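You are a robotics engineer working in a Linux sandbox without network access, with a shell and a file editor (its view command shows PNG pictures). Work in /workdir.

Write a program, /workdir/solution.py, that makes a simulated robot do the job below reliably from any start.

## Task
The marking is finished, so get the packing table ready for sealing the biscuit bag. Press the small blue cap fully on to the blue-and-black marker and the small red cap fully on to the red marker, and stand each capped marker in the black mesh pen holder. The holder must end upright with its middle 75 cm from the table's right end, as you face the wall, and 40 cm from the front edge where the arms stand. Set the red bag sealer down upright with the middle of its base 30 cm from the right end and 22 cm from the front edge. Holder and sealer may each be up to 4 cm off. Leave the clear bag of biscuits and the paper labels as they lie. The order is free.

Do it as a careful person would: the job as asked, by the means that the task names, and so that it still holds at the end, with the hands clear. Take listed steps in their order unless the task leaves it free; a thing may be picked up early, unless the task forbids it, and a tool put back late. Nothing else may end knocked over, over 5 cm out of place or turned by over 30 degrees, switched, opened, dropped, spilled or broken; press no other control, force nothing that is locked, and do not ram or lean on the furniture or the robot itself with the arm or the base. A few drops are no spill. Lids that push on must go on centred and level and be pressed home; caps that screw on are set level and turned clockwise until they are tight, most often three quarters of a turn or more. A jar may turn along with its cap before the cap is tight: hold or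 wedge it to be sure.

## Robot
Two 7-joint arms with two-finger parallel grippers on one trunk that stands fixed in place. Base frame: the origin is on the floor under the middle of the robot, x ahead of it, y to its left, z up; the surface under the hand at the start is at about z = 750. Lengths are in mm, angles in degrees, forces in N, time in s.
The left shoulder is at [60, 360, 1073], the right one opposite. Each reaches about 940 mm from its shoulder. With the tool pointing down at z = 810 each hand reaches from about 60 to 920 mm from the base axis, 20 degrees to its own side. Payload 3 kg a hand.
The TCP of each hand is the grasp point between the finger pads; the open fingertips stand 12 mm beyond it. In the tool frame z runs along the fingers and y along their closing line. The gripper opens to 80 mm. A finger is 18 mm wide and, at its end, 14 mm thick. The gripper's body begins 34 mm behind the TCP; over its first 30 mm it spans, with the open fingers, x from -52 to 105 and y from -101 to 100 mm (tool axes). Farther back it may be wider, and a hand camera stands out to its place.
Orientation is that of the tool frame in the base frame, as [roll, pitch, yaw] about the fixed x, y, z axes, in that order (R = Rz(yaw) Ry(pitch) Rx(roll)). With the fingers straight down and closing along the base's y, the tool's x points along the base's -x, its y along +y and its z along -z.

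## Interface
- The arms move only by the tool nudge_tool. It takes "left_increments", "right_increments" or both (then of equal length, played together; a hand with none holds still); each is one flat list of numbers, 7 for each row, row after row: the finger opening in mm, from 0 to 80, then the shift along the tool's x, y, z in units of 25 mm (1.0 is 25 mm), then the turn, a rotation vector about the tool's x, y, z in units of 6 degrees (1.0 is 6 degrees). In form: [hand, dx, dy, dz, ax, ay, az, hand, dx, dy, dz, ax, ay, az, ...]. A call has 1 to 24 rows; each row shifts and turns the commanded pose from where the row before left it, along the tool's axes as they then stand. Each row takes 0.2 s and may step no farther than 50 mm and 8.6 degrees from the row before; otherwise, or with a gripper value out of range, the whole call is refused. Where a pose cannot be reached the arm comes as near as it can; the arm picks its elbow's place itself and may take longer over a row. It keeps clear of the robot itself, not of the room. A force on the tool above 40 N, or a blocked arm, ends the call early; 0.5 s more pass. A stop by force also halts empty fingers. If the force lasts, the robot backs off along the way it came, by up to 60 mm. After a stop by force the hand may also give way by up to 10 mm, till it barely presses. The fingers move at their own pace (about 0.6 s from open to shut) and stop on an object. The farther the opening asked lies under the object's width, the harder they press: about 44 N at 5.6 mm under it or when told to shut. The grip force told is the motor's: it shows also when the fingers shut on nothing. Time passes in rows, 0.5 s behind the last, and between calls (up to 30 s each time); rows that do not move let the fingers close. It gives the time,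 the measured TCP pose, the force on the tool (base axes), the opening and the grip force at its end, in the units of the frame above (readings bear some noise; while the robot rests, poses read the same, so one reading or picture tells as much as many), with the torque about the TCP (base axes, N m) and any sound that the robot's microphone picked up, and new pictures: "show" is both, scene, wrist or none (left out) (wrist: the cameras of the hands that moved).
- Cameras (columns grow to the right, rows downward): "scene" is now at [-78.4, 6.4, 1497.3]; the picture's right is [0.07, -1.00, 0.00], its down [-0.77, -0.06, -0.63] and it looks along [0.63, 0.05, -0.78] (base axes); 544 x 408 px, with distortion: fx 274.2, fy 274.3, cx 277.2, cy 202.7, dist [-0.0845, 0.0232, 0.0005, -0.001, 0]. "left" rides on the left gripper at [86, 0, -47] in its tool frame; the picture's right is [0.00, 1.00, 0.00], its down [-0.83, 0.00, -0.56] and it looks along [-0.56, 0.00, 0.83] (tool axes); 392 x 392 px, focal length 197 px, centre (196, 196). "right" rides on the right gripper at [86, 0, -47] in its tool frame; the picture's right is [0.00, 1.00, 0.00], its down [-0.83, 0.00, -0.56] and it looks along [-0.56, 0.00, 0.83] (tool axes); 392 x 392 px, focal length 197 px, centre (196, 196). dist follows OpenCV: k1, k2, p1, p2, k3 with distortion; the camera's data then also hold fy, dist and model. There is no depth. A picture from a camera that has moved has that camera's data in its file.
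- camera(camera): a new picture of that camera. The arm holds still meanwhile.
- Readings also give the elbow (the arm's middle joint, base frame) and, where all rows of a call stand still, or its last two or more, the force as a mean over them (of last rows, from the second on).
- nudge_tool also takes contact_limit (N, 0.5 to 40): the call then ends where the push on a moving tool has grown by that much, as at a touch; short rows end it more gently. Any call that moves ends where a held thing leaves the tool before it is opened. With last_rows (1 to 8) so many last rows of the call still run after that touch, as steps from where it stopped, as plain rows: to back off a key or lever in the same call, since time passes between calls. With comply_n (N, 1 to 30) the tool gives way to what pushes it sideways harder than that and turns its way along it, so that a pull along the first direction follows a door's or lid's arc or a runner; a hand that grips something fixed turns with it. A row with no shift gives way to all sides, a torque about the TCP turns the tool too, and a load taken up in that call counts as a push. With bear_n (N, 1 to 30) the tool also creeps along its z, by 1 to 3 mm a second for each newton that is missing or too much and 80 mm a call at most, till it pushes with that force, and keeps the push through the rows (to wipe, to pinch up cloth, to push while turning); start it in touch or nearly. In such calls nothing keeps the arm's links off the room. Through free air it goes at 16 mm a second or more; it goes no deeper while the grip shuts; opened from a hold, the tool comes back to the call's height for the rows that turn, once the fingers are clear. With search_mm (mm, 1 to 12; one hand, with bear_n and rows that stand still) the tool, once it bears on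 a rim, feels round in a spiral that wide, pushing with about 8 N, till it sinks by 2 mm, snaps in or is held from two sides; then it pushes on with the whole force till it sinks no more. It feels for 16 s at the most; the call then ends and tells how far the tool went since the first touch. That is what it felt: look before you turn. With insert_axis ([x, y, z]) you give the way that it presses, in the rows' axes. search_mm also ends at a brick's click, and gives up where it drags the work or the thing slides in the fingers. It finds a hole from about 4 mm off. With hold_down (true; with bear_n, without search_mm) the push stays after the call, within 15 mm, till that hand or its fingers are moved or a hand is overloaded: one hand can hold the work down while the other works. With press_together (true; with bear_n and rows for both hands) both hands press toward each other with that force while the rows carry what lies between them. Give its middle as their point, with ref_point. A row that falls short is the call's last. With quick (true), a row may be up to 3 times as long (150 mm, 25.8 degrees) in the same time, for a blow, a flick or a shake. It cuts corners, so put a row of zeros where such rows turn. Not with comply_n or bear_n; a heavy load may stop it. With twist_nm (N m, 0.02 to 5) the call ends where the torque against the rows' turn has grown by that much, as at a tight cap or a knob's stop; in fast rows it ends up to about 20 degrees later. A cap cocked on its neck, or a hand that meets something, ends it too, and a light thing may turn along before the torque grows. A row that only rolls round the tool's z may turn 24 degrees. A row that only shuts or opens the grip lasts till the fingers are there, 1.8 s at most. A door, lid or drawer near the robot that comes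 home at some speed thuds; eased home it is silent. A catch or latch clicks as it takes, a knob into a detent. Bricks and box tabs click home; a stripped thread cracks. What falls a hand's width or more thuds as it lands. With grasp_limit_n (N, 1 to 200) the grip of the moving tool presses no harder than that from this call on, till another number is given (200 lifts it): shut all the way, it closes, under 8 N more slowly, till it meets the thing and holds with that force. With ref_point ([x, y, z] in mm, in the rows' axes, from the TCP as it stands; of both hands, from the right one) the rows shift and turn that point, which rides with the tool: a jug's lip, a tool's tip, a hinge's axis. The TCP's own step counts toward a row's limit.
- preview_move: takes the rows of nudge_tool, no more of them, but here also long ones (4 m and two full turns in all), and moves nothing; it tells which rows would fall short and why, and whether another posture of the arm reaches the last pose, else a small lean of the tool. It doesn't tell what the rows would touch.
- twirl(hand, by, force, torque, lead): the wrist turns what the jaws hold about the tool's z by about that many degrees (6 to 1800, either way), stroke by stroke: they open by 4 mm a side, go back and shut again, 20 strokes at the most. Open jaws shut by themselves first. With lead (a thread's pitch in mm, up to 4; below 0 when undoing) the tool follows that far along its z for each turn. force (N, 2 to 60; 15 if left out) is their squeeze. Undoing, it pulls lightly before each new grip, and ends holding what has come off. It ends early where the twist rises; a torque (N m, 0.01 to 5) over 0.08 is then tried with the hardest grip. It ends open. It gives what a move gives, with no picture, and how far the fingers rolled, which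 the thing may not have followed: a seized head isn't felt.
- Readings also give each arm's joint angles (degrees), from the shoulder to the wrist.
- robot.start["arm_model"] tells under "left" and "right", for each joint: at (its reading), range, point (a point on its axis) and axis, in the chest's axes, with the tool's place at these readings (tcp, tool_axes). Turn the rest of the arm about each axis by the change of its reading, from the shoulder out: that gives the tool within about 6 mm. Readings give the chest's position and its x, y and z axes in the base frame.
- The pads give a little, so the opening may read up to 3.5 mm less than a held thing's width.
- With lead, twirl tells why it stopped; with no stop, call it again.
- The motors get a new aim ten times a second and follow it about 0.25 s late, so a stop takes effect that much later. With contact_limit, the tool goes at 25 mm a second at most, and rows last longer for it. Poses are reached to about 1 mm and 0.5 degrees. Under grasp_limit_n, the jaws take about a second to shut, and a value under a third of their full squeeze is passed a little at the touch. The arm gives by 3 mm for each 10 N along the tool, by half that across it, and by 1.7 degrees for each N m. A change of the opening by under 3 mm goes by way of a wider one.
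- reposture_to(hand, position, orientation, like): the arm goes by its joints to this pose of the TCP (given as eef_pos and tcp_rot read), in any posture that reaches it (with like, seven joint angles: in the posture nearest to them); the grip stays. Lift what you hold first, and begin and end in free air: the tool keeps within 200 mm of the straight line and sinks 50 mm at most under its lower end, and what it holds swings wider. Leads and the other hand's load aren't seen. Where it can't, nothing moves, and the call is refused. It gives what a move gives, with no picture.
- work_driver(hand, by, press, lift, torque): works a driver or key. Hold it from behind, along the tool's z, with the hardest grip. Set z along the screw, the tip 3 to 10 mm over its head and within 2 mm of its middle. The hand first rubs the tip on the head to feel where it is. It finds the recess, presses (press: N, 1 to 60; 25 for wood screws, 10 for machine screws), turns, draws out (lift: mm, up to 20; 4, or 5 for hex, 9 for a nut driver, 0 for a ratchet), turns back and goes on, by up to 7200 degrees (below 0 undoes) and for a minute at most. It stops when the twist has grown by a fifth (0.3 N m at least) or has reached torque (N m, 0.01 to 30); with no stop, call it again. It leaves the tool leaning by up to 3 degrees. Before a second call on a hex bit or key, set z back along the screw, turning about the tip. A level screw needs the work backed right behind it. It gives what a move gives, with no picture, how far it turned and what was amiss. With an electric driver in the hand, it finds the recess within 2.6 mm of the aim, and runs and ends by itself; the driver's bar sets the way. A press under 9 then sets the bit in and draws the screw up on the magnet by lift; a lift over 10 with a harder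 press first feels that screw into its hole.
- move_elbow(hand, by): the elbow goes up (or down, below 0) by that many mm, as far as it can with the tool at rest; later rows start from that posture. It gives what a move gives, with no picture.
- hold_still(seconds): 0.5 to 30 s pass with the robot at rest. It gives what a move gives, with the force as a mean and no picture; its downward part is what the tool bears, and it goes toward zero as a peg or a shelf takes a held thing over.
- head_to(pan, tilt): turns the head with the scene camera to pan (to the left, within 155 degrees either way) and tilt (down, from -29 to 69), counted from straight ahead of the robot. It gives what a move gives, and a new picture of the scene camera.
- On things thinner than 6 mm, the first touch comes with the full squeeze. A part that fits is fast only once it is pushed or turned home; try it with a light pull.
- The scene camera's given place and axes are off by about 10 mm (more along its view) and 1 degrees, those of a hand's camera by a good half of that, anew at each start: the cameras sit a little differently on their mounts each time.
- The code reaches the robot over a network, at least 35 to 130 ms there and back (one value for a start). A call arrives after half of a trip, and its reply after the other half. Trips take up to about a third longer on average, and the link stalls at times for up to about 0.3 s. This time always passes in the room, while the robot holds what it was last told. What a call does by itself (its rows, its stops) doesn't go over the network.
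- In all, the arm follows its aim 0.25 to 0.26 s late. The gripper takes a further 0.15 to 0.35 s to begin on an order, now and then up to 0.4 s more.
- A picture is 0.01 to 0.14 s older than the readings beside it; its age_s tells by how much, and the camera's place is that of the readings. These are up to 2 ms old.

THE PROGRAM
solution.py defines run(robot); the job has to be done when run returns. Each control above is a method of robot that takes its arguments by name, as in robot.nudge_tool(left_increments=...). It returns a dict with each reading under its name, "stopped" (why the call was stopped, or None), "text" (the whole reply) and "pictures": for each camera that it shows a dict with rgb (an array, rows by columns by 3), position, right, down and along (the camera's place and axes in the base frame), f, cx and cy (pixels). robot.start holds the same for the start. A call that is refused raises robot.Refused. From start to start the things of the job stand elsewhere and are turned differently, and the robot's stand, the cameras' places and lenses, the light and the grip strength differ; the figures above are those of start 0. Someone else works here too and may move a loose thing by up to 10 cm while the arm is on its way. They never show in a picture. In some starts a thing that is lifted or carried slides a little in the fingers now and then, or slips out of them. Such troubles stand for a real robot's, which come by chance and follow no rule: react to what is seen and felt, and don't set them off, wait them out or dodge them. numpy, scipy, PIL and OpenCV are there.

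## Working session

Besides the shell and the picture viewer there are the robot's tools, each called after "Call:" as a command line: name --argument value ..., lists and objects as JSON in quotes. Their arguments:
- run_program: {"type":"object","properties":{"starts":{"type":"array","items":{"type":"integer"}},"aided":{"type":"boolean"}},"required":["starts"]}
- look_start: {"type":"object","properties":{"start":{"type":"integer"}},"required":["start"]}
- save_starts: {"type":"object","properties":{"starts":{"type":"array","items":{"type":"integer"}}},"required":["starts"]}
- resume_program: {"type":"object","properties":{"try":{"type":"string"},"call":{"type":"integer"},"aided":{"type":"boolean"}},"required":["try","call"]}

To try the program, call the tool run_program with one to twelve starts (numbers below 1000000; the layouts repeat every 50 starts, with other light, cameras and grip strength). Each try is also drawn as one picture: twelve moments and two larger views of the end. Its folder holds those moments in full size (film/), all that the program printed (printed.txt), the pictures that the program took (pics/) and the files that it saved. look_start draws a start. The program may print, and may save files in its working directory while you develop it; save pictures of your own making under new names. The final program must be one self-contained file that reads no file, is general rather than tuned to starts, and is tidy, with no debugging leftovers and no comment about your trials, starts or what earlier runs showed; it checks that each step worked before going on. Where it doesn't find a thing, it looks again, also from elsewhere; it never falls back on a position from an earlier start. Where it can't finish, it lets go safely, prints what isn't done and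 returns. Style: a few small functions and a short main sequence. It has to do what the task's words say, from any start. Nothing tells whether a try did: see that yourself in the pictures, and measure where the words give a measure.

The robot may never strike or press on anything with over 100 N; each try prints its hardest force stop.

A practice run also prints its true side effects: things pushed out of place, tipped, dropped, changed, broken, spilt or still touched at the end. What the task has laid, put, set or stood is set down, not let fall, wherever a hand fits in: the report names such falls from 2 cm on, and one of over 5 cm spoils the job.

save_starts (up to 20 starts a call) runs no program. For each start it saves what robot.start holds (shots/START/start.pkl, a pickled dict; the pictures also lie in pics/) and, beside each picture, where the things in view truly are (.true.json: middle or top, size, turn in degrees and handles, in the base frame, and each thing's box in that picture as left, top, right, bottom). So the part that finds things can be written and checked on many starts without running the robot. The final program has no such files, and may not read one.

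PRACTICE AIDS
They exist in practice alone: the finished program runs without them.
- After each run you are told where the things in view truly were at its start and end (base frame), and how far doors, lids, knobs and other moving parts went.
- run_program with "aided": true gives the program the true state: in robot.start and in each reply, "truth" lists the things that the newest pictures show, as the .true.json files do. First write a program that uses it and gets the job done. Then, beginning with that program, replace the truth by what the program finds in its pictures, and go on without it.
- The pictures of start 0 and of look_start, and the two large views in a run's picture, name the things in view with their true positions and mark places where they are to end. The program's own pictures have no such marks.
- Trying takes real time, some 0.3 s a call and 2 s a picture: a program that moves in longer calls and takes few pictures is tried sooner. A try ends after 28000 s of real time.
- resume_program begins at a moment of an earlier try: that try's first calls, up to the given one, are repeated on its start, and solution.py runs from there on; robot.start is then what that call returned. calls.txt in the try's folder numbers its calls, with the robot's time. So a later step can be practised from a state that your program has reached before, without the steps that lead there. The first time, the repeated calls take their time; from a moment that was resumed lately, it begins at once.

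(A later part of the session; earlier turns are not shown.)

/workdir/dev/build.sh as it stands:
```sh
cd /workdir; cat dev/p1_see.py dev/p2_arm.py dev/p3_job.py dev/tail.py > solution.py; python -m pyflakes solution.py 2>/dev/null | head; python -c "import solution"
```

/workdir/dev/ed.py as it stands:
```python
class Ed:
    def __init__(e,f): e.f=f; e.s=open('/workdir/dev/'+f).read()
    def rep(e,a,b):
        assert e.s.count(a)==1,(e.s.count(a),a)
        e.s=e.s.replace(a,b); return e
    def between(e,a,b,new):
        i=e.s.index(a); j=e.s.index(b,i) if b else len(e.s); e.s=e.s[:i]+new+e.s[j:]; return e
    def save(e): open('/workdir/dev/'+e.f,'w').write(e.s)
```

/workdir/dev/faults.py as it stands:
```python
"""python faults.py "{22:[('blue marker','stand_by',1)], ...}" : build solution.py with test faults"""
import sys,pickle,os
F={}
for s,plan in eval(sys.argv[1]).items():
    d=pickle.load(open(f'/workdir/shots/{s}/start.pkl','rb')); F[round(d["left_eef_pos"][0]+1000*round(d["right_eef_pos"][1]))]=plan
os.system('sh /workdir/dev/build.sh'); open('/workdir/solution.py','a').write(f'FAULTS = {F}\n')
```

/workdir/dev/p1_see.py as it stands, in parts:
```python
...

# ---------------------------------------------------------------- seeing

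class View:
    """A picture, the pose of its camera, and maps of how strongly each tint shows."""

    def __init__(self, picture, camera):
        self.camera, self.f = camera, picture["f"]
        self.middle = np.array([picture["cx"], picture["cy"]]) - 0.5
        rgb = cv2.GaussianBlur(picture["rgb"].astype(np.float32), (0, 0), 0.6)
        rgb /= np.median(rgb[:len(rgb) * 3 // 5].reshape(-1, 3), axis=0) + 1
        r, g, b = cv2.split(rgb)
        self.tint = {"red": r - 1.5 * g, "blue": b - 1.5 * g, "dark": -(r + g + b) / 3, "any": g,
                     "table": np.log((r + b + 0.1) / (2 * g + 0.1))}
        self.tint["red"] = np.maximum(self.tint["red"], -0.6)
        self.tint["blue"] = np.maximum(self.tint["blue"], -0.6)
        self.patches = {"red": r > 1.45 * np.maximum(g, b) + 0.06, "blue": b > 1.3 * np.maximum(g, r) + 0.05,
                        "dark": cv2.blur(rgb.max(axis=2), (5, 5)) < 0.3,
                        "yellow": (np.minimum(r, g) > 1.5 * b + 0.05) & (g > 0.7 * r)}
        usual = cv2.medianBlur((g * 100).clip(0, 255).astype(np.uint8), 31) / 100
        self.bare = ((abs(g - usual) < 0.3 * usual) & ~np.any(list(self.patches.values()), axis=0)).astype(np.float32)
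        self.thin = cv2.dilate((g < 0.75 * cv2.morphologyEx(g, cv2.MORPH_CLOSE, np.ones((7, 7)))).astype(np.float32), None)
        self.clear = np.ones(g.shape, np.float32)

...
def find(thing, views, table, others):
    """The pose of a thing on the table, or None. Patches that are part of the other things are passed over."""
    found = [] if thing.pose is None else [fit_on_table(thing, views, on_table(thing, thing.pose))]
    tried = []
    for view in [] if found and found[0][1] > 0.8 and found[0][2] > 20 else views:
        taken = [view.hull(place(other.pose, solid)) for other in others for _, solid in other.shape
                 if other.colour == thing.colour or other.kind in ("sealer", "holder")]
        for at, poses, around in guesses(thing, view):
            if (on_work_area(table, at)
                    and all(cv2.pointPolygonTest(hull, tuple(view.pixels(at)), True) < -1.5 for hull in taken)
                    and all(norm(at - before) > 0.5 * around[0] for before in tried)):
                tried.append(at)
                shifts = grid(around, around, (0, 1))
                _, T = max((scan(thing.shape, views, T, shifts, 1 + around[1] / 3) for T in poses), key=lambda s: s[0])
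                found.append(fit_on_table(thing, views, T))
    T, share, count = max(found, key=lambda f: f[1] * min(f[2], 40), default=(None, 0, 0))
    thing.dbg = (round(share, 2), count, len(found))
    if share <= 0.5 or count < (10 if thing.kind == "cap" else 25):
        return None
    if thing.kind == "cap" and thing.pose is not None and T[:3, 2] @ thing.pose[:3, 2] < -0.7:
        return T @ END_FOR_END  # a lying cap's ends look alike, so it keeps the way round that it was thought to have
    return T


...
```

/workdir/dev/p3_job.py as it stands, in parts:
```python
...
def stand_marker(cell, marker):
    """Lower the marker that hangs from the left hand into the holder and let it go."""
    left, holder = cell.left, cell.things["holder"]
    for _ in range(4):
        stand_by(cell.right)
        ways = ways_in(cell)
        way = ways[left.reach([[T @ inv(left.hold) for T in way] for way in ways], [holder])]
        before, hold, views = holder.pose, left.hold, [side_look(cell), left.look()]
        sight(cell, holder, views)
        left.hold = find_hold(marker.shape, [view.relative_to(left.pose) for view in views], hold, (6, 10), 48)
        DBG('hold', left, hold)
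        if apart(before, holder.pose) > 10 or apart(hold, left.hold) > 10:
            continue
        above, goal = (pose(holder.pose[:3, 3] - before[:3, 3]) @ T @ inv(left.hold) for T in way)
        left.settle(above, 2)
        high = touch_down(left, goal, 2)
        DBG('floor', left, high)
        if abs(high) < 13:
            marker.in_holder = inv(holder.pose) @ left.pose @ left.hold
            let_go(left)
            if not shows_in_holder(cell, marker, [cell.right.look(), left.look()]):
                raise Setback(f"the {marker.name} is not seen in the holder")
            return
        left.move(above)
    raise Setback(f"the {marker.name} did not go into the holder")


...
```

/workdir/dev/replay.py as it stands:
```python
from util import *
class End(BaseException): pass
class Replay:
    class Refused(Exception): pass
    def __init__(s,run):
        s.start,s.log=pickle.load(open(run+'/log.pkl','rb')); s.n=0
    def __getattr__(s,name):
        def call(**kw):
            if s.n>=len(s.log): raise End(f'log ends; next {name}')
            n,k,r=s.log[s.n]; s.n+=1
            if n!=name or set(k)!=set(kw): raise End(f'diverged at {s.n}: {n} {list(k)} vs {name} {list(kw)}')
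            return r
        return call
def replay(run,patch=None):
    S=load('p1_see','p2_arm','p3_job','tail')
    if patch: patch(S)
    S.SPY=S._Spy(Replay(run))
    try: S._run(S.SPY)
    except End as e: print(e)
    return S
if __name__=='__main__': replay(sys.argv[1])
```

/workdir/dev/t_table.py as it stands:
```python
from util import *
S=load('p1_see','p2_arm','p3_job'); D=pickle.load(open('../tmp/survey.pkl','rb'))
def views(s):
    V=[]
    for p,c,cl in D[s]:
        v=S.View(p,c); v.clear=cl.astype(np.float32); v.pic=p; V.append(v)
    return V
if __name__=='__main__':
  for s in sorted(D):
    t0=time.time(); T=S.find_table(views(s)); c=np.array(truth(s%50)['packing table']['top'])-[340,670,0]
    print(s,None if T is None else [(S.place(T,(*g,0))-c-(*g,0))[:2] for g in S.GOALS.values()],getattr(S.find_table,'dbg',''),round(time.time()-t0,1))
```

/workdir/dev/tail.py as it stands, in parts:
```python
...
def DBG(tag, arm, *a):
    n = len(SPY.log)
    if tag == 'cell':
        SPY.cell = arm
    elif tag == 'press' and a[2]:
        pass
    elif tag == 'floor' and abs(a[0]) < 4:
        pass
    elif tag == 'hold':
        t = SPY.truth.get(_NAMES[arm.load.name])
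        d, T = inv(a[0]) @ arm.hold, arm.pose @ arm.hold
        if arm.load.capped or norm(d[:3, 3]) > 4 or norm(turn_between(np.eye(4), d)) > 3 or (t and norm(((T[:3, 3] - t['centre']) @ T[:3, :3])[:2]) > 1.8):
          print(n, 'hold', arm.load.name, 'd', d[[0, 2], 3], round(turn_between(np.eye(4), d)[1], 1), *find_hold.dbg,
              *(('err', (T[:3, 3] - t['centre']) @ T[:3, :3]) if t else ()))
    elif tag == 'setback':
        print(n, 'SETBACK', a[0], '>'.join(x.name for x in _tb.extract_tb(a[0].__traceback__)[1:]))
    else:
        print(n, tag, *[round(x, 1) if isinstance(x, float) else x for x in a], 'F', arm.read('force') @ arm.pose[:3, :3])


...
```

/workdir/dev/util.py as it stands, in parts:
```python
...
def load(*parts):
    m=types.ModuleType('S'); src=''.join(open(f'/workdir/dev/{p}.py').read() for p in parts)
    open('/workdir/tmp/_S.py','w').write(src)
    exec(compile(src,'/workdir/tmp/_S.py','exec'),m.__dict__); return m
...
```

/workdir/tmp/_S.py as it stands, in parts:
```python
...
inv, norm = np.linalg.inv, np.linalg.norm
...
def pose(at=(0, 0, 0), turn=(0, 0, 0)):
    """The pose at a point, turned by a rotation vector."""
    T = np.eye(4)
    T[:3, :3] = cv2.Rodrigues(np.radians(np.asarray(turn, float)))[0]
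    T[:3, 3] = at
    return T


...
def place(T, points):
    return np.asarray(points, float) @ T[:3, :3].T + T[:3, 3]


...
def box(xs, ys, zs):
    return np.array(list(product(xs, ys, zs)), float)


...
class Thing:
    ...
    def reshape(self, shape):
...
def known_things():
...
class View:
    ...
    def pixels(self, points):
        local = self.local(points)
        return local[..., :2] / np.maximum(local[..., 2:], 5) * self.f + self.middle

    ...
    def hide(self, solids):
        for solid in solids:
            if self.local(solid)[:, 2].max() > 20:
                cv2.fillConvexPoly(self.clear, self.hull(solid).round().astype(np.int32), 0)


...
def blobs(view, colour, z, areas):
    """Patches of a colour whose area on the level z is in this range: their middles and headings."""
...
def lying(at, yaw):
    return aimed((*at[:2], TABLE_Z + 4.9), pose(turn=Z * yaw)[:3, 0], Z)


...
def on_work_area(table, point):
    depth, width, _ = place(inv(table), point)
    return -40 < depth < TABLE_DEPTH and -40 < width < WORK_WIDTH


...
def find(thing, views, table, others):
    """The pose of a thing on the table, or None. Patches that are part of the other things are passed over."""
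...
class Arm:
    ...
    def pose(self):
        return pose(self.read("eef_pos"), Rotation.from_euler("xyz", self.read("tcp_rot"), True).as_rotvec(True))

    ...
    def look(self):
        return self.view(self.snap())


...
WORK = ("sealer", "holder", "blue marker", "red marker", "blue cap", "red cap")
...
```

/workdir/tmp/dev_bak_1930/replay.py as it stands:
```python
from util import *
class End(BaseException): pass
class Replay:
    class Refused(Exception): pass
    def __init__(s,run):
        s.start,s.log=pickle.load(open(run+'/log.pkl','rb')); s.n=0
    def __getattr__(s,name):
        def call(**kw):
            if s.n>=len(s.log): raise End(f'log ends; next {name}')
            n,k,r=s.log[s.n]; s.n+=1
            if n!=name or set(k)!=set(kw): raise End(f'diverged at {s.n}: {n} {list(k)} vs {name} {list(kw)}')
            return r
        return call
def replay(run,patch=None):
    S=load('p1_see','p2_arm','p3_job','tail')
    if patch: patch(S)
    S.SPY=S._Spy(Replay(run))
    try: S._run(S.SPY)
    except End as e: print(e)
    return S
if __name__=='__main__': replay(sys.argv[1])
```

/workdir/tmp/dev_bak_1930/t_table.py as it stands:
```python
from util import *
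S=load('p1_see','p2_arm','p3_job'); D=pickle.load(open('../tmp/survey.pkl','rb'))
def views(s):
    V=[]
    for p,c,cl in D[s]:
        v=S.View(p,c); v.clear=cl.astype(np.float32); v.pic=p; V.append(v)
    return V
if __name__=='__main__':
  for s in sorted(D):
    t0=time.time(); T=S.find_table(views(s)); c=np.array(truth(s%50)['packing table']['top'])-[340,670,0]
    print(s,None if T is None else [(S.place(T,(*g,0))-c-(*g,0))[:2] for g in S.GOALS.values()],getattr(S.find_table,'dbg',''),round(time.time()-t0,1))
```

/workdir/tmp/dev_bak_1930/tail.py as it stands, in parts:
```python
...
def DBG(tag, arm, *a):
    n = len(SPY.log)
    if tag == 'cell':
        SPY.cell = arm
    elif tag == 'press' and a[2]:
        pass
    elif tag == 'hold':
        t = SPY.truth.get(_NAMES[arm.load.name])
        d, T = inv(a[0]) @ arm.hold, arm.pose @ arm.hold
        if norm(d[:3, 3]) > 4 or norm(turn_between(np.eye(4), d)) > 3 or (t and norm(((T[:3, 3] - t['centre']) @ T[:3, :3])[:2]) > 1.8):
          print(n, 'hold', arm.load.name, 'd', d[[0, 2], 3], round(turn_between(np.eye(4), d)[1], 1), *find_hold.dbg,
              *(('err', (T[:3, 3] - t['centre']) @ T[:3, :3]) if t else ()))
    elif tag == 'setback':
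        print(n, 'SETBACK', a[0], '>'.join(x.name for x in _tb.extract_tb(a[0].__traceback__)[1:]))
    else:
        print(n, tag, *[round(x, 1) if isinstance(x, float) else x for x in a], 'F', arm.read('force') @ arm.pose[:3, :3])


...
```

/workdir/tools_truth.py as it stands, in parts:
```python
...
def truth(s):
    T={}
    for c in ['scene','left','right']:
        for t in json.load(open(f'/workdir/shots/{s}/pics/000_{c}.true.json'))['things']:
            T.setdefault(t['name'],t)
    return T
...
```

```bash
cd /workdir/dev; export OMP_NUM_THREADS=1 OPENBLAS_NUM_THREADS=1; cat > t_false.py <<'E'
"""best false candidate when the true thing is hidden"""
from t_table import *
R={n:[] for n in S.WORK}
for s in sorted(D)[int(sys.argv[1])::2]:
    c=np.array(truth(s%50)['packing table']['top'])-[340,670,0]; T=S.pose(c)
    V=views(s); th=S.known_things(); done=[]
    for name in S.WORK:
        t=th[name]; t.pose=S.find(t,V,T,done)
        if t.pose is None: t.pose=S.lying(c+[185,420,0],0)
        done.append(t)
    for name in S.WORK[2:]:
        V=views(s); t=th[name]; P=t.pose; t.pose=None
        for v in V: v.hide([S.place(P,S.box((-14,14),(-14,14),(-75,75) if t.kind=='marker' else (-22,22)))])
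        S.find(t,V,T,done[:done.index(t)]); t.pose=P
        R[name].append((round(float(t.dbg[0]),2),int(t.dbg[1])))
for n in S.WORK[2:]: print(n,sorted(R[n])[::-1][:9])
E
python t_false.py 0 & python t_false.py 1; wait; cat > tmp_a.py <<'E'
from replay import *
import collections
R=collections.defaultdict(list)
def patch(S):
    old=S.sight
    def f(cell,th,views):
        try: old(cell,th,views)
        finally: R[th.name].append((round(float(th.dbg[0]),2),int(th.dbg[1])))
    S.sight=f; S.DBG=lambda *a:None; S.print=lambda *a:None
for r in glob.glob(sys.argv[1]): replay(r,patch)
for n in R: print(n,sorted(R[n])[:10])
E
python tmp_a.py '../runs/022*'
```

```text
blue marker [(0.34, 59), (0.18, 25), (0.15, 22), (0.15, 20), (0.1, 14), (0.0, 0), (0.0, 0), (0.0, 0), (0.0, 0)]
red marker [(0.34, 34), (0.33, 41), (0.31, 36), (0.3, 29), (0.28, 36), (0.27, 28), (0.26, 37), (0.26, 27), (0.25, 33)]
blue cap [(0.0, 0), (0.0, 0), (0.0, 0), (0.0, 0), (0.0, 0), (0.0, 0), (0.0, 0), (0.0, 0), (0.0, 0)]
red cap [(0.34, 10), (0.0, 0), (0.0, 0), (0.0, 0), (0.0, 0), (0.0, 0), (0.0, 0), (0.0, 0), (0.0, 0)]
blue marker [(0.32, 54), (0.16, 25), (0.15, 23), (0.13, 18), (0.12, 17), (0.11, 14), (0.0, 0), (0.0, 0), (0.0, 0)]
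red marker [(0.37, 33), (0.33, 37), (0.31, 46), (0.3, 38), (0.29, 25), (0.27, 36), (0.27, 36), (0.27, 36), (0.26, 31)]
blue cap [(0.0, 0), (0.0, 0), (0.0, 0), (0.0, 0), (0.0, 0), (0.0, 0), (0.0, 0), (0.0, 0), (0.0, 0)]
red cap [(0.32, 9), (0.0, 0), (0.0, 0), (0.0, 0), (0.0, 0), (0.0, 0), (0.0, 0), (0.0, 0), (0.0, 0)]
holder [(0.9, 63), (0.9, 63), (0.92, 60), (0.93, 65), (0.94, 61), (0.94, 61), (0.94, 61), (0.94, 61), (0.94, 66), (0.95, 133)]
blue marker [(1.0, 136), (1.0, 136), (1.0, 136), (1.0, 137), (1.0, 137), (1.0, 138)]
blue cap [(1.0, 33), (1.0, 36), (1.0, 36), (1.0, 36), (1.0, 38), (1.0, 40)]
red marker [(0.78, 107), (0.85, 117), (0.86, 117), (0.86, 118), (0.88, 121), (0.98, 131)]
red cap [(1.0, 33), (1.0, 35), (1.0, 36), (1.0, 36), (1.0, 37), (1.0, 39)]
sealer [(0.79, 57), (0.92, 106), (0.98, 100), (0.98, 103), (0.99, 102), (0.99, 102), (0.99, 102), (0.99, 104), (1.0, 70), (1.0, 71)]
```

```bash
cd /workdir/dev; export OMP_NUM_THREADS=1 OPENBLAS_NUM_THREADS=1; cat > tmp_a.py <<'E'
from t_table import *
for k,o in ((1.3,.05),(1.2,.05),(1.15,.05),(1.1,.05)):
  best=[];false=[]
  for s in sorted(D):
    c=np.array(truth(s%50)['packing table']['top'])-[340,670,0]; n=[]; f=0
    for v in views(s):
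        rgb = cv2.GaussianBlur(v.pic["rgb"].astype(np.float32), (0, 0), 0.6); rgb /= np.median(rgb[:len(rgb) * 3 // 5].reshape(-1, 3), axis=0) + 1
        r,g,b=cv2.split(rgb); v.patches['blue']=b>k*np.maximum(r,g)+o
        u,w=v.pixels(c+(250,770,13.5)).round().astype(int)
        if 3<u<389 and 3<w<389 and v.clear[w,u]: n.append(int(v.patches['blue'][max(0,w-12):w+12,max(0,u-12):u+12].sum()))
        f+=sum(S.on_work_area(S.pose(c),at) and S.norm(at-c-(250,770,13.5))>30 and S.norm(at-c-(70,750,13.5))>80 for at,_ in S.blobs(v,'blue',763,(20,1e9)))
    best.append(max(n)); false.append(int(f))
  print(k,o,sorted(best)[:8],false)
E
python tmp_a.py
```

```text
1.3 0.05 [7, 8, 13, 14, 15, 16, 17, 18] [0, 0, 0, 0, 0, 0, 0, 0, 0, 0, 0, 0, 0, 0, 0, 0, 0, 0, 0, 0, 0, 0, 0, 0, 0, 0, 0, 0, 0, 0, 0, 0]
1.2 0.05 [12, 15, 16, 18, 19, 20, 21, 21] [0, 0, 0, 0, 0, 0, 0, 0, 0, 0, 0, 0, 0, 0, 0, 0, 0, 0, 0, 0, 0, 0, 0, 0, 0, 0, 0, 0, 2, 0, 0, 0]
1.15 0.05 [14, 15, 20, 20, 22, 23, 23, 23] [0, 0, 0, 0, 3, 0, 0, 0, 0, 0, 0, 0, 0, 0, 0, 0, 0, 0, 0, 0, 0, 0, 0, 0, 0, 0, 0, 0, 8, 0, 0, 0]
1.1 0.05 [18, 20, 24, 26, 27, 27, 28, 28] [0, 0, 0, 0, 2, 0, 0, 0, 0, 3, 1, 0, 0, 1, 1, 0, 0, 0, 0, 0, 0, 0, 0, 0, 0, 0, 0, 0, 2, 0, 2, 0]
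```

```bash
cd /workdir/dev; export OMP_NUM_THREADS=1 OPENBLAS_NUM_THREADS=1; cat > tmp_e.py <<'E'
from ed import Ed
Ed('p1_see.py').rep('b > 1.3 * np.maximum(g, r)','b > 1.2 * np.maximum(g, r)').rep('''    if share <= 0.5 or count < (10 if thing.kind == "cap" else 25):
''','''    if share < LEAST_FIT[thing.kind][0] or count < LEAST_FIT[thing.kind][1]:
''').rep('''# ---------------------------------------------------------------- seeing

''','''# ---------------------------------------------------------------- seeing

# The share of a thing's silhouette, and the number of its points, that must lie on edges for it to count as found.
LEAST_FIT = {"sealer": (0.5, 25), "holder": (0.65, 25), "marker": (0.42, 55), "cap": (0.42, 11)}


''').save()
Ed('p3_job.py').rep('[cell.right.look(), left.look()])','[cell.right.look(), left.look()], needed=1)').save()
Ed('tail.py').rep("if arm.load.capped or norm(d[:3, 3]) > 4 or","if norm(d[:3, 3]) > 4 or").rep("[:2]) > 1.8)","[:2]) > (3.5 if arm.load.capped else 1.8))").save()
E
python tmp_e.py; python faults.py "{}"
```

```text
(no output)
```

Call:
run_program --starts '[33,34,35,36,37,39,15,17]' --aided true

```text
start 33: the program ran to its end; ended at 268 s after 190 calls; force stops 0; side effects: none; picture: runs/023_start33/film.png
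truly, at the start (base frame, mm): mesh pen holder middle [704.0, 272.0, 796.0], turned -56.0 degrees; packing table top [690.0, 100.0, 750.0], turned -90.0 degrees; blue marker pen middle [405.0, 180.0, 755.0], turned -90.0 degrees; red marker pen middle [535.0, -150.0, 755.0], turned -90.0 degrees; bag sealer middle [702.0, -270.0, 789.0], turned -146.0 degrees; sealer arm middle [760.0, -230.0, 919.0], turned to 0.1 degrees (shut 0.0, open 70.0); red marker cap middle [570.0, -100.0, 763.0], turned -90.0 degrees; sealer timer dial middle [596.0, -342.0, 780.0], turned to 77.1 degrees (shut 0.0, open 270.0); pillow biscuit middle [544.0, -6.0, 755.0], turned -102.0 degrees; blue marker cap middle [600.0, 200.0, 763.0], turned -90.0 degrees; chocolate tart middle [560.0, 18.0, 766.0], turned -33.0 degrees; sticky label middle [570.0, 287.0, 752.0], turned -59.0 degrees; pillow biscuit middle [549.0, 14.0, 755.0], turned -68.0 degrees; pillow biscuit middle [540.0, 66.0, 767.0], turned 23.0 degrees; pillow biscuit middle [509.0, 71.0, 755.0], turned -69.0 degrees; pillow biscuit middle [584.0, 30.0, 755.0], turned -60.0 degrees
truly, at the end (base frame, mm): mesh pen holder middle [747.0, 185.0, 796.0], turned -55.0 degrees; packing table top [690.0, 100.0, 750.0], turned -90.0 degrees; blue marker pen middle [755.0, 223.0, 818.0], turned 174.0 degrees; red marker pen middle [710.0, 192.0, 818.0], turned -40.0 degrees; bag sealer middle [559.0, -270.0, 789.0], turned -146.0 degrees; sealer arm middle [618.0, -231.0, 920.0], turned to 0.0 degrees (shut 0.0, open 70.0); red marker cap middle [694.0, 195.0, 871.0], turned -91.0 degrees; sticky label middle [570.0, 287.0, 752.0], turned -59.0 degrees; blue marker cap middle [755.0, 238.0, 872.0], turned -76.0 degrees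; sealer timer dial middle [453.0, -342.0, 780.0], turned to 77.1 degrees (shut 0.0, open 270.0); pillow biscuit middle [540.0, 66.0, 767.0], turned 23.0 degrees; pillow biscuit middle [509.0, 71.0, 755.0], turned -69.0 degrees; pillow biscuit middle [527.0, 65.0, 755.0], turned 16.0 degrees; chocolate tart middle [554.0, 68.0, 756.0], turned -72.0 degrees; pillow biscuit middle [534.0, 44.0, 765.0], turned 32.0 degrees; pillow biscuit middle [532.0, 50.0, 755.0], turned 27.0 degrees
truly, parts that move: sealer arm turns from 0 (shut) to 70 (open) degrees: 0.1 at the start, 0 to 0.1 on the way, 0 at the end; sealer timer dial turns from 0 (shut) to 270 (open) degrees: 77.1 at the start, 77.1 to 77.1 on the way, 77.1 at the end; sealer switch pin slides from 0 (shut) to 5 (open) mm: -0 at the start, -0 to -0 on the way, -0 at the end
The table is ready.
calls 143 pics 30 cpu 28

start 34: the program ran to its end; ended at 272 s after 186 calls; force stops 1, the hardest at 40 N; side effects: none; picture: runs/023_start34/film.png
truly, at the start (base frame, mm): mesh pen holder middle [589.0, 162.0, 796.0], turned -180.0 degrees; packing table top [640.0, 0.0, 750.0], turned -90.0 degrees; blue marker pen middle [355.0, 80.0, 755.0], turned -90.0 degrees; red marker pen middle [485.0, -250.0, 755.0], turned -90.0 degrees; bag sealer middle [673.0, -337.0, 789.0], turned -73.0 degrees; sealer arm middle [653.0, -270.0, 919.0], turned to 0.1 degrees (shut 0.0, open 70.0); red marker cap middle [520.0, -200.0, 763.0], turned -90.0 degrees; blue marker cap middle [550.0, 100.0, 763.0], turned -90.0 degrees; sticky label middle [519.0, 187.0, 752.0], turned -59.0 degrees; backing paper middle [519.0, 187.0, 750.0], turned -59.0 degrees; chocolate tart middle [510.0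, -82.0, 766.0], turned -33.0 degrees; pillow biscuit middle [494.0, -106.0, 755.0], turned -102.0 degrees; pillow biscuit middle [519.0, -89.0, 755.0], turned -11.0 degrees; pillow biscuit middle [499.0, -86.0, 755.0], turned -68.0 degrees
truly, at the end (base frame, mm): mesh pen holder middle [699.0, 83.0, 796.0], turned -179.0 degrees; packing table top [640.0, 0.0, 750.0], turned -90.0 degrees; blue marker pen middle [671.0, 110.0, 818.0], turned 165.0 degrees; red marker pen middle [672.0, 55.0, 818.0], turned -8.0 degrees; bag sealer middle [522.0, -373.0, 789.0], turned -73.0 degrees; sealer arm middle [501.0, -306.0, 919.0], turned to 0.1 degrees (shut 0.0, open 70.0); sticky label middle [519.0, 187.0, 752.0], turned -59.0 degrees; red marker cap middle [662.0, 45.0, 872.0], turned -40.0 degrees; chocolate tart middle [510.0, -82.0, 766.0], turned -33.0 degrees; pillow biscuit middle [494.0, -106.0, 755.0], turned -102.0 degrees; pillow biscuit middle [534.0, -70.0, 755.0], turned -60.0 degrees; biscuit bag middle [557.0, -49.0, 755.0]; pillow biscuit middle [522.0, -55.0, 755.0], turned -2.0 degrees; pillow biscuit middle [537.0, -46.0, 755.0], turned -52.0 degrees; pillow biscuit middle [484.0, -56.0, 765.0], turned 32.0 degrees; pillow biscuit middle [504.0, -60.0, 755.0], turned 20.0 degrees
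truly, parts that move: sealer arm turns from 0 (shut) to 70 (open) degrees: 0.1 at the start, -0 to 0.3 on the way, 0.1 at the end; sealer timer dial turns from 0 (shut) to 270 (open) degrees: 77.1 at the start, 77.1 to 77.1 on the way, 77.1 at the end; sealer switch pin slides from 0 (shut) to 5 (open) mm: -0 at the start, -0 to -0 on the way, -0 at the end
77 STOP stopped in row 14 (right hand): the force on the tool passed its limit at 40 N (the readings are from after the stop); the commanded pose is now the measured one
The table is ready.
calls 140 pics 30 cpu 28

start 35: the program ran to its end; ended at 283 s after 192 calls; force stops 0; side effects: none; picture: runs/023_start35/film.png
truly, at the start (base frame, mm): mesh pen holder middle [737.0, 341.0, 796.0], turned -59.0 degrees; packing table top [740.0, 100.0, 750.0], turned -90.0 degrees; blue marker pen middle [455.0, 180.0, 755.0], turned -90.0 degrees; red marker pen middle [585.0, -150.0, 755.0], turned -90.0 degrees; bag sealer middle [785.0, -264.0, 789.0], turned -78.0 degrees; sealer arm middle [771.0, -195.0, 919.0], turned to 0.1 degrees (shut 0.0, open 70.0); sticky label middle [620.0, 287.0, 752.0], turned -59.0 degrees; blue marker cap middle [650.0, 200.0, 763.0], turned -90.0 degrees; red marker cap middle [620.0, -100.0, 763.0], turned -90.0 degrees; pillow biscuit middle [590.0, 66.0, 767.0], turned 23.0 degrees; pillow biscuit middle [559.0, 70.0, 755.0], turned -69.0 degrees; chocolate tart middle [610.0, 18.0, 766.0], turned -33.0 degrees; pillow biscuit middle [594.0, -6.0, 755.0], turned -102.0 degrees; pillow biscuit middle [577.0, 65.0, 755.0], turned 16.0 degrees; chocolate tart middle [604.0, 68.0, 756.0], turned -72.0 degrees; pillow biscuit middle [584.0, 44.0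, 765.0], turned 32.0 degrees
truly, at the end (base frame, mm): mesh pen holder middle [797.0, 186.0, 796.0], turned -58.0 degrees; packing table top [740.0, 100.0, 750.0], turned -90.0 degrees; blue marker pen middle [805.0, 224.0, 818.0], turned 168.0 degrees; red marker pen middle [788.0, 148.0, 818.0], turned -20.0 degrees; bag sealer middle [619.0, -278.0, 789.0], turned -78.0 degrees; sealer arm middle [605.0, -210.0, 920.0], turned to 0.0 degrees (shut 0.0, open 70.0); sealer timer dial middle [645.0, -404.0, 780.0], turned to 77.1 degrees (shut 0.0, open 270.0); sticky label middle [620.0, 287.0, 752.0], turned -59.0 degrees; blue marker cap middle [809.0, 239.0, 872.0], turned -78.0 degrees; red marker cap middle [784.0, 135.0, 873.0], turned -65.0 degrees; pillow biscuit middle [559.0, 70.0, 755.0], turned -69.0 degrees; pillow biscuit middle [590.0, 66.0, 767.0], turned 23.0 degrees; pillow biscuit middle [577.0, 65.0, 755.0], turned 16.0 degrees; chocolate tart middle [604.0, 68.0, 756.0], turned -72.0 degrees; pillow biscuit middle [584.0, 44.0, 765.0], turned 32.0 degrees; pillow biscuit middle [582.0, 50.0, 755.0], turned 27.0 degrees
truly, parts that move: sealer arm turns from 0 (shut) to 70 (open) degrees: 0.1 at the start, -0 to 0.1 on the way, 0 at the end; sealer timer dial turns from 0 (shut) to 270 (open) degrees: 77.1 at the start, 77.1 to 77.1 on the way, 77.1 at the end
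The table is ready.
calls 145 pics 30 cpu 32

start 36: the program ran to its end; ended at 258 s after 176 calls; force stops 0; side effects: none; picture: runs/023_start36/film.png
truly, at the start (base frame, mm): mesh pen holder middle [729.0, 132.0, 796.0], turned -95.0 degrees; packing table top [740.0, 0.0, 750.0], turned -90.0 degrees; blue marker pen middle [455.0, 80.0, 755.0], turned -90.0 degrees; red marker pen middle [585.0, -250.0, 755.0], turned -90.0 degrees; bag sealer middle [770.0, -515.0, 789.0], turned -109.0 degrees; blue marker cap middle [650.0, 100.0, 763.0], turned -90.0 degrees; sticky label middle [619.0, 187.0, 752.0], turned -59.0 degrees; backing paper middle [619.0, 187.0, 750.0], turned -59.0 degrees; red marker cap middle [620.0, -200.0, 763.0], turned -90.0 degrees; pillow biscuit middle [590.0, -34.0, 767.0], turned 23.0 degrees; pillow biscuit middle [559.0, -29.0, 755.0], turned -69.0 degrees; chocolate tart middle [604.0, -32.0, 756.0], turned -72.0 degrees; pillow biscuit middle [577.0, -35.0, 755.0], turned 16.0 degrees; pillow biscuit middle [584.0, -56.0, 765.0], turned 32.0 degrees; pillow biscuit middle [594.0, -106.0, 755.0], turned -102.0 degrees; pillow biscuit middle [582.0, -50.0, 755.0], turned 27.0 degrees
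truly, at the end (base frame, mm): mesh pen holder middle [798.0, 85.0, 796.0], turned -95.0 degrees; packing table top [740.0, 0.0, 750.0], turned -90.0 degrees; blue marker pen middle [773.0, 115.0, 818.0], turned 138.0 degrees; red marker pen middle [768.0, 60.0, 818.0], turned -48.0 degrees; bag sealer middle [614.0, -377.0, 789.0], turned -110.0 degrees; sealer arm middle [638.0, -311.0, 920.0], turned to 0.0 degrees (shut 0.0, open 70.0); sticky label middle [619.0, 187.0, 752.0], turned -59.0 degrees; blue marker cap middle [764.0, 126.0, 872.0], turned -90.0 degrees; pillow biscuit middle [594.0, -106.0, 755.0], turned -102.0 degrees; chocolate tart middle [610.0, -82.0, 766.0], turned -33.0 degrees; pillow biscuit middle [584.0, -56.0, 765.0], turned 32.0 degrees; pillow biscuit middle [634.0, -70.0, 755.0], turned -60.0 degrees; pillow biscuit middle [584.0, -67.0, 755.0], turned -3.0 degrees; pillow biscuit middle [604.0, -60.0, 755.0], turned 20.0 degrees; pillow biscuit middle [622.0, -55.0, 755.0], turned -2.0 degrees; red marker cap middle [757.0, 51.0, 872.0], turned -74.0 degrees
truly, parts that move: sealer arm turns from 0 (shut) to 70 (open) degrees: 0.1 at the start, -0 to 0.1 on the way, 0 at the end; sealer switch pin slides from 0 (shut) to 5 (open) mm: -0 at the start, -0 to -0 on the way, -0 at the end; sealer timer dial turns from 0 (shut) to 270 (open) degrees: 77.1 at the start, 77.1 to 77.1 on the way, 77.1 at the end
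The table is ready.
calls 135 pics 30 cpu 25

start 37: the program ran to its end; ended at 277 s after 193 calls; force stops 0; side effects: none; picture: runs/023_start37/film.png
truly, at the start (base frame, mm): mesh pen holder middle [752.0, 341.0, 796.0], turned 93.0 degrees; packing table top [740.0, 50.0, 750.0], turned -90.0 degrees; blue marker pen middle [455.0, 130.0, 755.0], turned -90.0 degrees; red marker pen middle [585.0, -200.0, 755.0], turned -90.0 degrees; bag sealer middle [860.0, -197.0, 789.0], turned -57.0 degrees; sealer arm middle [822.0, -138.0, 919.0], turned to 0.1 degrees (shut 0.0, open 70.0); sticky label middle [620.0, 237.0, 752.0], turned -59.0 degrees; red marker cap middle [620.0, -150.0, 763.0], turned -90.0 degrees; blue marker cap middle [650.0, 150.0, 763.0], turned -90.0 degrees; pillow biscuit middle [594.0, -56.0, 755.0], turned -102.0 degrees; chocolate tart middle [610.0, -32.0, 766.0], turned -33.0 degrees; pillow biscuit middle [584.0, -6.0, 765.0], turned 32.0 degrees; pillow biscuit middle [584.0, -17.0, 755.0], turned -3.0 degrees; pillow biscuit middle [634.0, -20.0, 755.0], turned -60.0 degrees; pillow biscuit middle [604.0, -10.0, 755.0], turned 20.0 degrees; pillow biscuit middle [590.0, 16.0, 767.0], turned 23.0 degrees
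truly, at the end (base frame, mm): mesh pen holder middle [799.0, 139.0, 796.0], turned 94.0 degrees; packing table top [740.0, 50.0, 750.0], turned -90.0 degrees; blue marker pen middle [771.0, 164.0, 818.0], turned 152.0 degrees; red marker pen middle [775.0, 110.0, 817.0], turned -12.0 degrees; bag sealer middle [626.0, -322.0, 789.0], turned -55.0 degrees; sealer arm middle [586.0, -265.0, 919.0], turned to 0.6 degrees (shut 0.0, open 70.0); sticky label middle [620.0, 237.0, 752.0], turned -59.0 degrees; blue marker cap middle [758.0, 175.0, 871.0], turned -81.0 degrees; red marker cap middle [763.0, 99.0, 871.0], turned -59.0 degrees; pillow biscuit middle [594.0, -56.0, 755.0], turned -102.0 degrees; chocolate tart middle [610.0, -32.0, 766.0], turned -33.0 degrees; pillow biscuit middle [559.0, 20.0, 755.0], turned -69.0 degrees; pillow biscuit middle [590.0, 16.0, 767.0], turned 23.0 degrees
truly, parts that move: sealer arm turns from 0 (shut) to 70 (open) degrees: 0.1 at the start, -0 to 0.6 on the way, 0.6 at the end; sealer switch pin slides from 0 (shut) to 5 (open) mm: -0 at the start, -0 to -0 on the way, -0 at the end; sealer timer dial turns from 0 (shut) to 270 (open) degrees: 77.1 at the start, 77.1 to 77.1 on the way, 77.1 at the end
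The table is ready.
calls 145 pics 30 cpu 32

start 39: the program ran to its end; ended at 295 s after 198 calls; force stops 0; side effects: none; picture: runs/023_start39/film.png
truly, at the start (base frame, mm): mesh pen holder middle [736.0, 164.0, 796.0], turned -92.0 degrees; packing table top [740.0, 0.0, 750.0], turned -90.0 degrees; blue marker pen middle [455.0, 80.0, 755.0], turned -90.0 degrees; red marker pen middle [585.0, -250.0, 755.0], turned -90.0 degrees; bag sealer middle [755.0, -343.0, 789.0], turned -106.0 degrees; sealer arm middle [774.0, -275.0, 919.0], turned to 0.1 degrees (shut 0.0, open 70.0); blue marker cap middle [650.0, 100.0, 763.0], turned -90.0 degrees; sticky label middle [619.0, 187.0, 752.0], turned -59.0 degrees; backing paper middle [619.0, 187.0, 750.0], turned -59.0 degrees; red marker cap middle [620.0, -200.0, 763.0], turned -90.0 degrees; pillow biscuit middle [590.0, -34.0, 767.0], turned 23.0 degrees; sealer timer dial middle [720.0, -466.0, 780.0], turned to 77.1 degrees (shut 0.0, open 270.0); chocolate tart middle [604.0, -32.0, 756.0], turned -72.0 degrees; pillow biscuit middle [577.0, -35.0, 755.0], turned 16.0 degrees; pillow biscuit middle [637.0, -46.0, 755.0], turned -52.0 degrees; pillow biscuit middle [584.0, -56.0, 765.0], turned 32.0 degrees
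truly, at the end (base frame, mm): mesh pen holder middle [800.0, 84.0, 796.0], turned -91.0 degrees; packing table top [740.0, 0.0, 750.0], turned -90.0 degrees; blue marker pen middle [773.0, 111.0, 818.0], turned 170.0 degrees; red marker pen middle [771.0, 57.0, 818.0], turned -25.0 degrees; bag sealer middle [618.0, -369.0, 789.0], turned -107.0 degrees; sealer arm middle [639.0, -302.0, 920.0], turned to 0.0 degrees (shut 0.0, open 70.0); sticky label middle [619.0, 187.0, 752.0], turned -59.0 degrees; blue marker cap middle [762.0, 123.0, 872.0], turned -85.0 degrees; chocolate tart middle [610.0, -82.0, 766.0], turned -33.0 degrees; pillow biscuit middle [594.0, -106.0, 755.0], turned -102.0 degrees; pillow biscuit middle [584.0, -56.0, 765.0], turned 32.0 degrees; pillow biscuit middle [634.0, -70.0, 755.0], turned -60.0 degrees; pillow biscuit middle [584.0, -67.0, 755.0], turned -3.0 degrees; pillow biscuit middle [604.0, -60.0, 755.0], turned 20.0 degrees; red marker cap middle [761.0, 46.0, 872.0], turned -68.0 degrees; pillow biscuit middle [622.0, -55.0, 755.0], turned -2.0 degrees
truly, parts that move: sealer arm turns from 0 (shut) to 70 (open) degrees: 0.1 at the start, -0 to 1.3 on the way, 0 at the end; sealer timer dial turns from 0 (shut) to 270 (open) degrees: 77.1 at the start, 77.1 to 77.1 on the way, 77.1 at the end; sealer switch pin slides from 0 (shut) to 5 (open) mm: -0 at the start, -0 to -0 on the way, -0 at the end
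118 SLID ('right', 'sealer') [ 39.7  -0.1 215.5] -> [ 38.6   0.  241.2] w 36.9 z 1030 down [-0.  0.  1.] 1
118 SETBACK the sealer did not come off the table do>do>carry>pick
141 SLID ('right', 'sealer') [ 38.6   0.  241.2] -> [ 32.6  -0.9 218.9] w 36.9 z 1027 down [-0. -0.  1.] 1
The table is ready.
calls 154 pics 35 cpu 28

start 15: the program ran to its end; ended at 262 s after 184 calls; force stops 0; side effects: none; picture: runs/023_start15/film.png
truly, at the start (base frame, mm): mesh pen holder middle [701.0, 300.0, 796.0], turned -13.0 degrees; packing table top [690.0, 100.0, 750.0], turned -90.0 degrees; blue marker pen middle [405.0, 180.0, 755.0], turned -90.0 degrees; red marker pen middle [535.0, -150.0, 755.0], turned -90.0 degrees; bag sealer middle [728.0, -182.0, 789.0], turned 95.0 degrees; sealer arm middle [735.0, -252.0, 919.0], turned to 0.1 degrees (shut 0.0, open 70.0); red marker cap middle [570.0, -100.0, 763.0], turned -90.0 degrees; sealer timer dial middle [716.0, -55.0, 780.0], turned to 77.1 degrees (shut 0.0, open 270.0); sticky label middle [570.0, 287.0, 752.0], turned -59.0 degrees; blue marker cap middle [600.0, 200.0, 763.0], turned -90.0 degrees; pillow biscuit middle [544.0, -6.0, 755.0], turned -102.0 degrees; chocolate tart middle [560.0, 18.0, 766.0], turned -33.0 degrees; pillow biscuit middle [549.0, 14.0, 755.0], turned -68.0 degrees; pillow biscuit middle [584.0, 30.0, 755.0], turned -60.0 degrees; pillow biscuit middle [534.0, 44.0, 765.0], turned 32.0 degrees; pillow biscuit middle [534.0, 33.0, 755.0], turned -3.0 degrees
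truly, at the end (base frame, mm): mesh pen holder middle [752.0, 185.0, 796.0], turned -14.0 degrees; packing table top [690.0, 100.0, 750.0], turned -90.0 degrees; blue marker pen middle [719.0, 164.0, 818.0], turned 161.0 degrees; red marker pen middle [731.0, 219.0, 818.0], turned 1.0 degrees; bag sealer middle [573.0, -265.0, 789.0], turned 96.0 degrees; sealer arm middle [581.0, -335.0, 920.0], turned to -0.0 degrees (shut 0.0, open 70.0); red marker cap middle [724.0, 230.0, 873.0], turned -48.0 degrees; blue marker cap middle [706.0, 157.0, 872.0], turned -96.0 degrees; sticky label middle [570.0, 287.0, 752.0], turned -59.0 degrees; sealer timer dial middle [559.0, -138.0, 780.0], turned to 77.1 degrees (shut 0.0, open 270.0); pillow biscuit middle [540.0, 66.0, 767.0], turned 23.0 degrees; pillow biscuit middle [509.0, 71.0, 755.0], turned -69.0 degrees; pillow biscuit middle [527.0, 65.0, 755.0], turned 16.0 degrees; chocolate tart middle [554.0, 68.0, 756.0], turned -72.0 degrees; pillow biscuit middle [534.0, 44.0, 765.0], turned 32.0 degrees; pillow biscuit middle [532.0, 50.0, 755.0], turned 27.0 degrees
truly, parts that move: sealer arm turns from 0 (shut) to 70 (open) degrees: 0.1 at the start, -0 to 0.2 on the way, -0 at the end; sealer timer dial turns from 0 (shut) to 270 (open) degrees: 77.1 at the start, 77.1 to 77.1 on the way, 77.1 at the end; sealer switch pin slides from 0 (shut) to 5 (open) mm: -0 at the start, -0 to -0 on the way, -0 at the end
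127 SLID ('right', 'sealer') [-40.1   1.8 216.7] -> [-29.8   0.2 218.7] w 37.1 z 1028 down [0. 0. 1.] 3
The table is ready.
calls 139 pics 30 cpu 27

start 17: the program ran to its end; ended at 271 s after 180 calls; force stops 0; side effects: none; picture: runs/023_start17/film.png
truly, at the start (base frame, mm): mesh pen holder middle [702.0, 279.0, 796.0], turned -31.0 degrees; packing table top [690.0, 50.0, 750.0], turned -90.0 degrees; blue marker pen middle [405.0, 130.0, 755.0], turned -90.0 degrees; red marker pen middle [535.0, -200.0, 755.0], turned -90.0 degrees; bag sealer middle [738.0, -234.0, 789.0], turned -116.0 degrees; sealer arm middle [769.0, -171.0, 919.0], turned to 0.1 degrees (shut 0.0, open 70.0); red marker cap middle [570.0, -150.0, 763.0], turned -90.0 degrees; sealer timer dial middle [682.0, -349.0, 780.0], turned to 77.1 degrees (shut 0.0, open 270.0); sticky label middle [570.0, 237.0, 752.0], turned -59.0 degrees; backing paper middle [570.0, 237.0, 750.0], turned -59.0 degrees; blue marker cap middle [600.0, 150.0, 763.0], turned -90.0 degrees; chocolate tart middle [560.0, -32.0, 766.0], turned -33.0 degrees; pillow biscuit middle [544.0, -56.0, 755.0], turned -102.0 degrees; pillow biscuit middle [549.0, -36.0, 755.0], turned -68.0 degrees; pillow biscuit middle [584.0, -20.0, 755.0], turned -60.0 degrees; pillow biscuit middle [534.0, -6.0, 765.0], turned 32.0 degrees
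truly, at the end (base frame, mm): mesh pen holder middle [748.0, 129.0, 796.0], turned -31.0 degrees; packing table top [690.0, 50.0, 750.0], turned -90.0 degrees; blue marker pen middle [710.0, 121.0, 818.0], turned 162.0 degrees; red marker pen middle [739.0, 167.0, 818.0], turned -15.0 degrees; bag sealer middle [562.0, -327.0, 789.0], turned -116.0 degrees; sealer arm middle [593.0, -264.0, 919.0], turned to 0.1 degrees (shut 0.0, open 70.0); red marker cap middle [734.0, 181.0, 872.0], turned -64.0 degrees; sticky label middle [570.0, 237.0, 752.0], turned -59.0 degrees; sealer timer dial middle [506.0, -442.0, 780.0], turned to 77.1 degrees (shut 0.0, open 270.0); pillow biscuit middle [544.0, -56.0, 755.0], turned -102.0 degrees; chocolate tart middle [560.0, -32.0, 766.0], turned -33.0 degrees; pillow biscuit middle [540.0, 16.0, 767.0], turned 23.0 degrees; pillow biscuit middle [509.0, 21.0, 755.0], turned -69.0 degrees; pillow biscuit middle [527.0, 15.0, 755.0], turned 16.0 degrees; chocolate tart middle [554.0, 18.0, 756.0], turned -72.0 degrees
truly, parts that move: sealer arm turns from 0 (shut) to 70 (open) degrees: 0.1 at the start, -0 to 0.1 on the way, 0.1 at the end; sealer timer dial turns from 0 (shut) to 270 (open) degrees: 77.1 at the start, 77.1 to 77.1 on the way, 77.1 at the end; sealer switch pin slides from 0 (shut) to 5 (open) mm: -0 at the start, -0 to -0 on the way, -0 at the end
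The table is ready.
calls 138 pics 30 cpu 31
```

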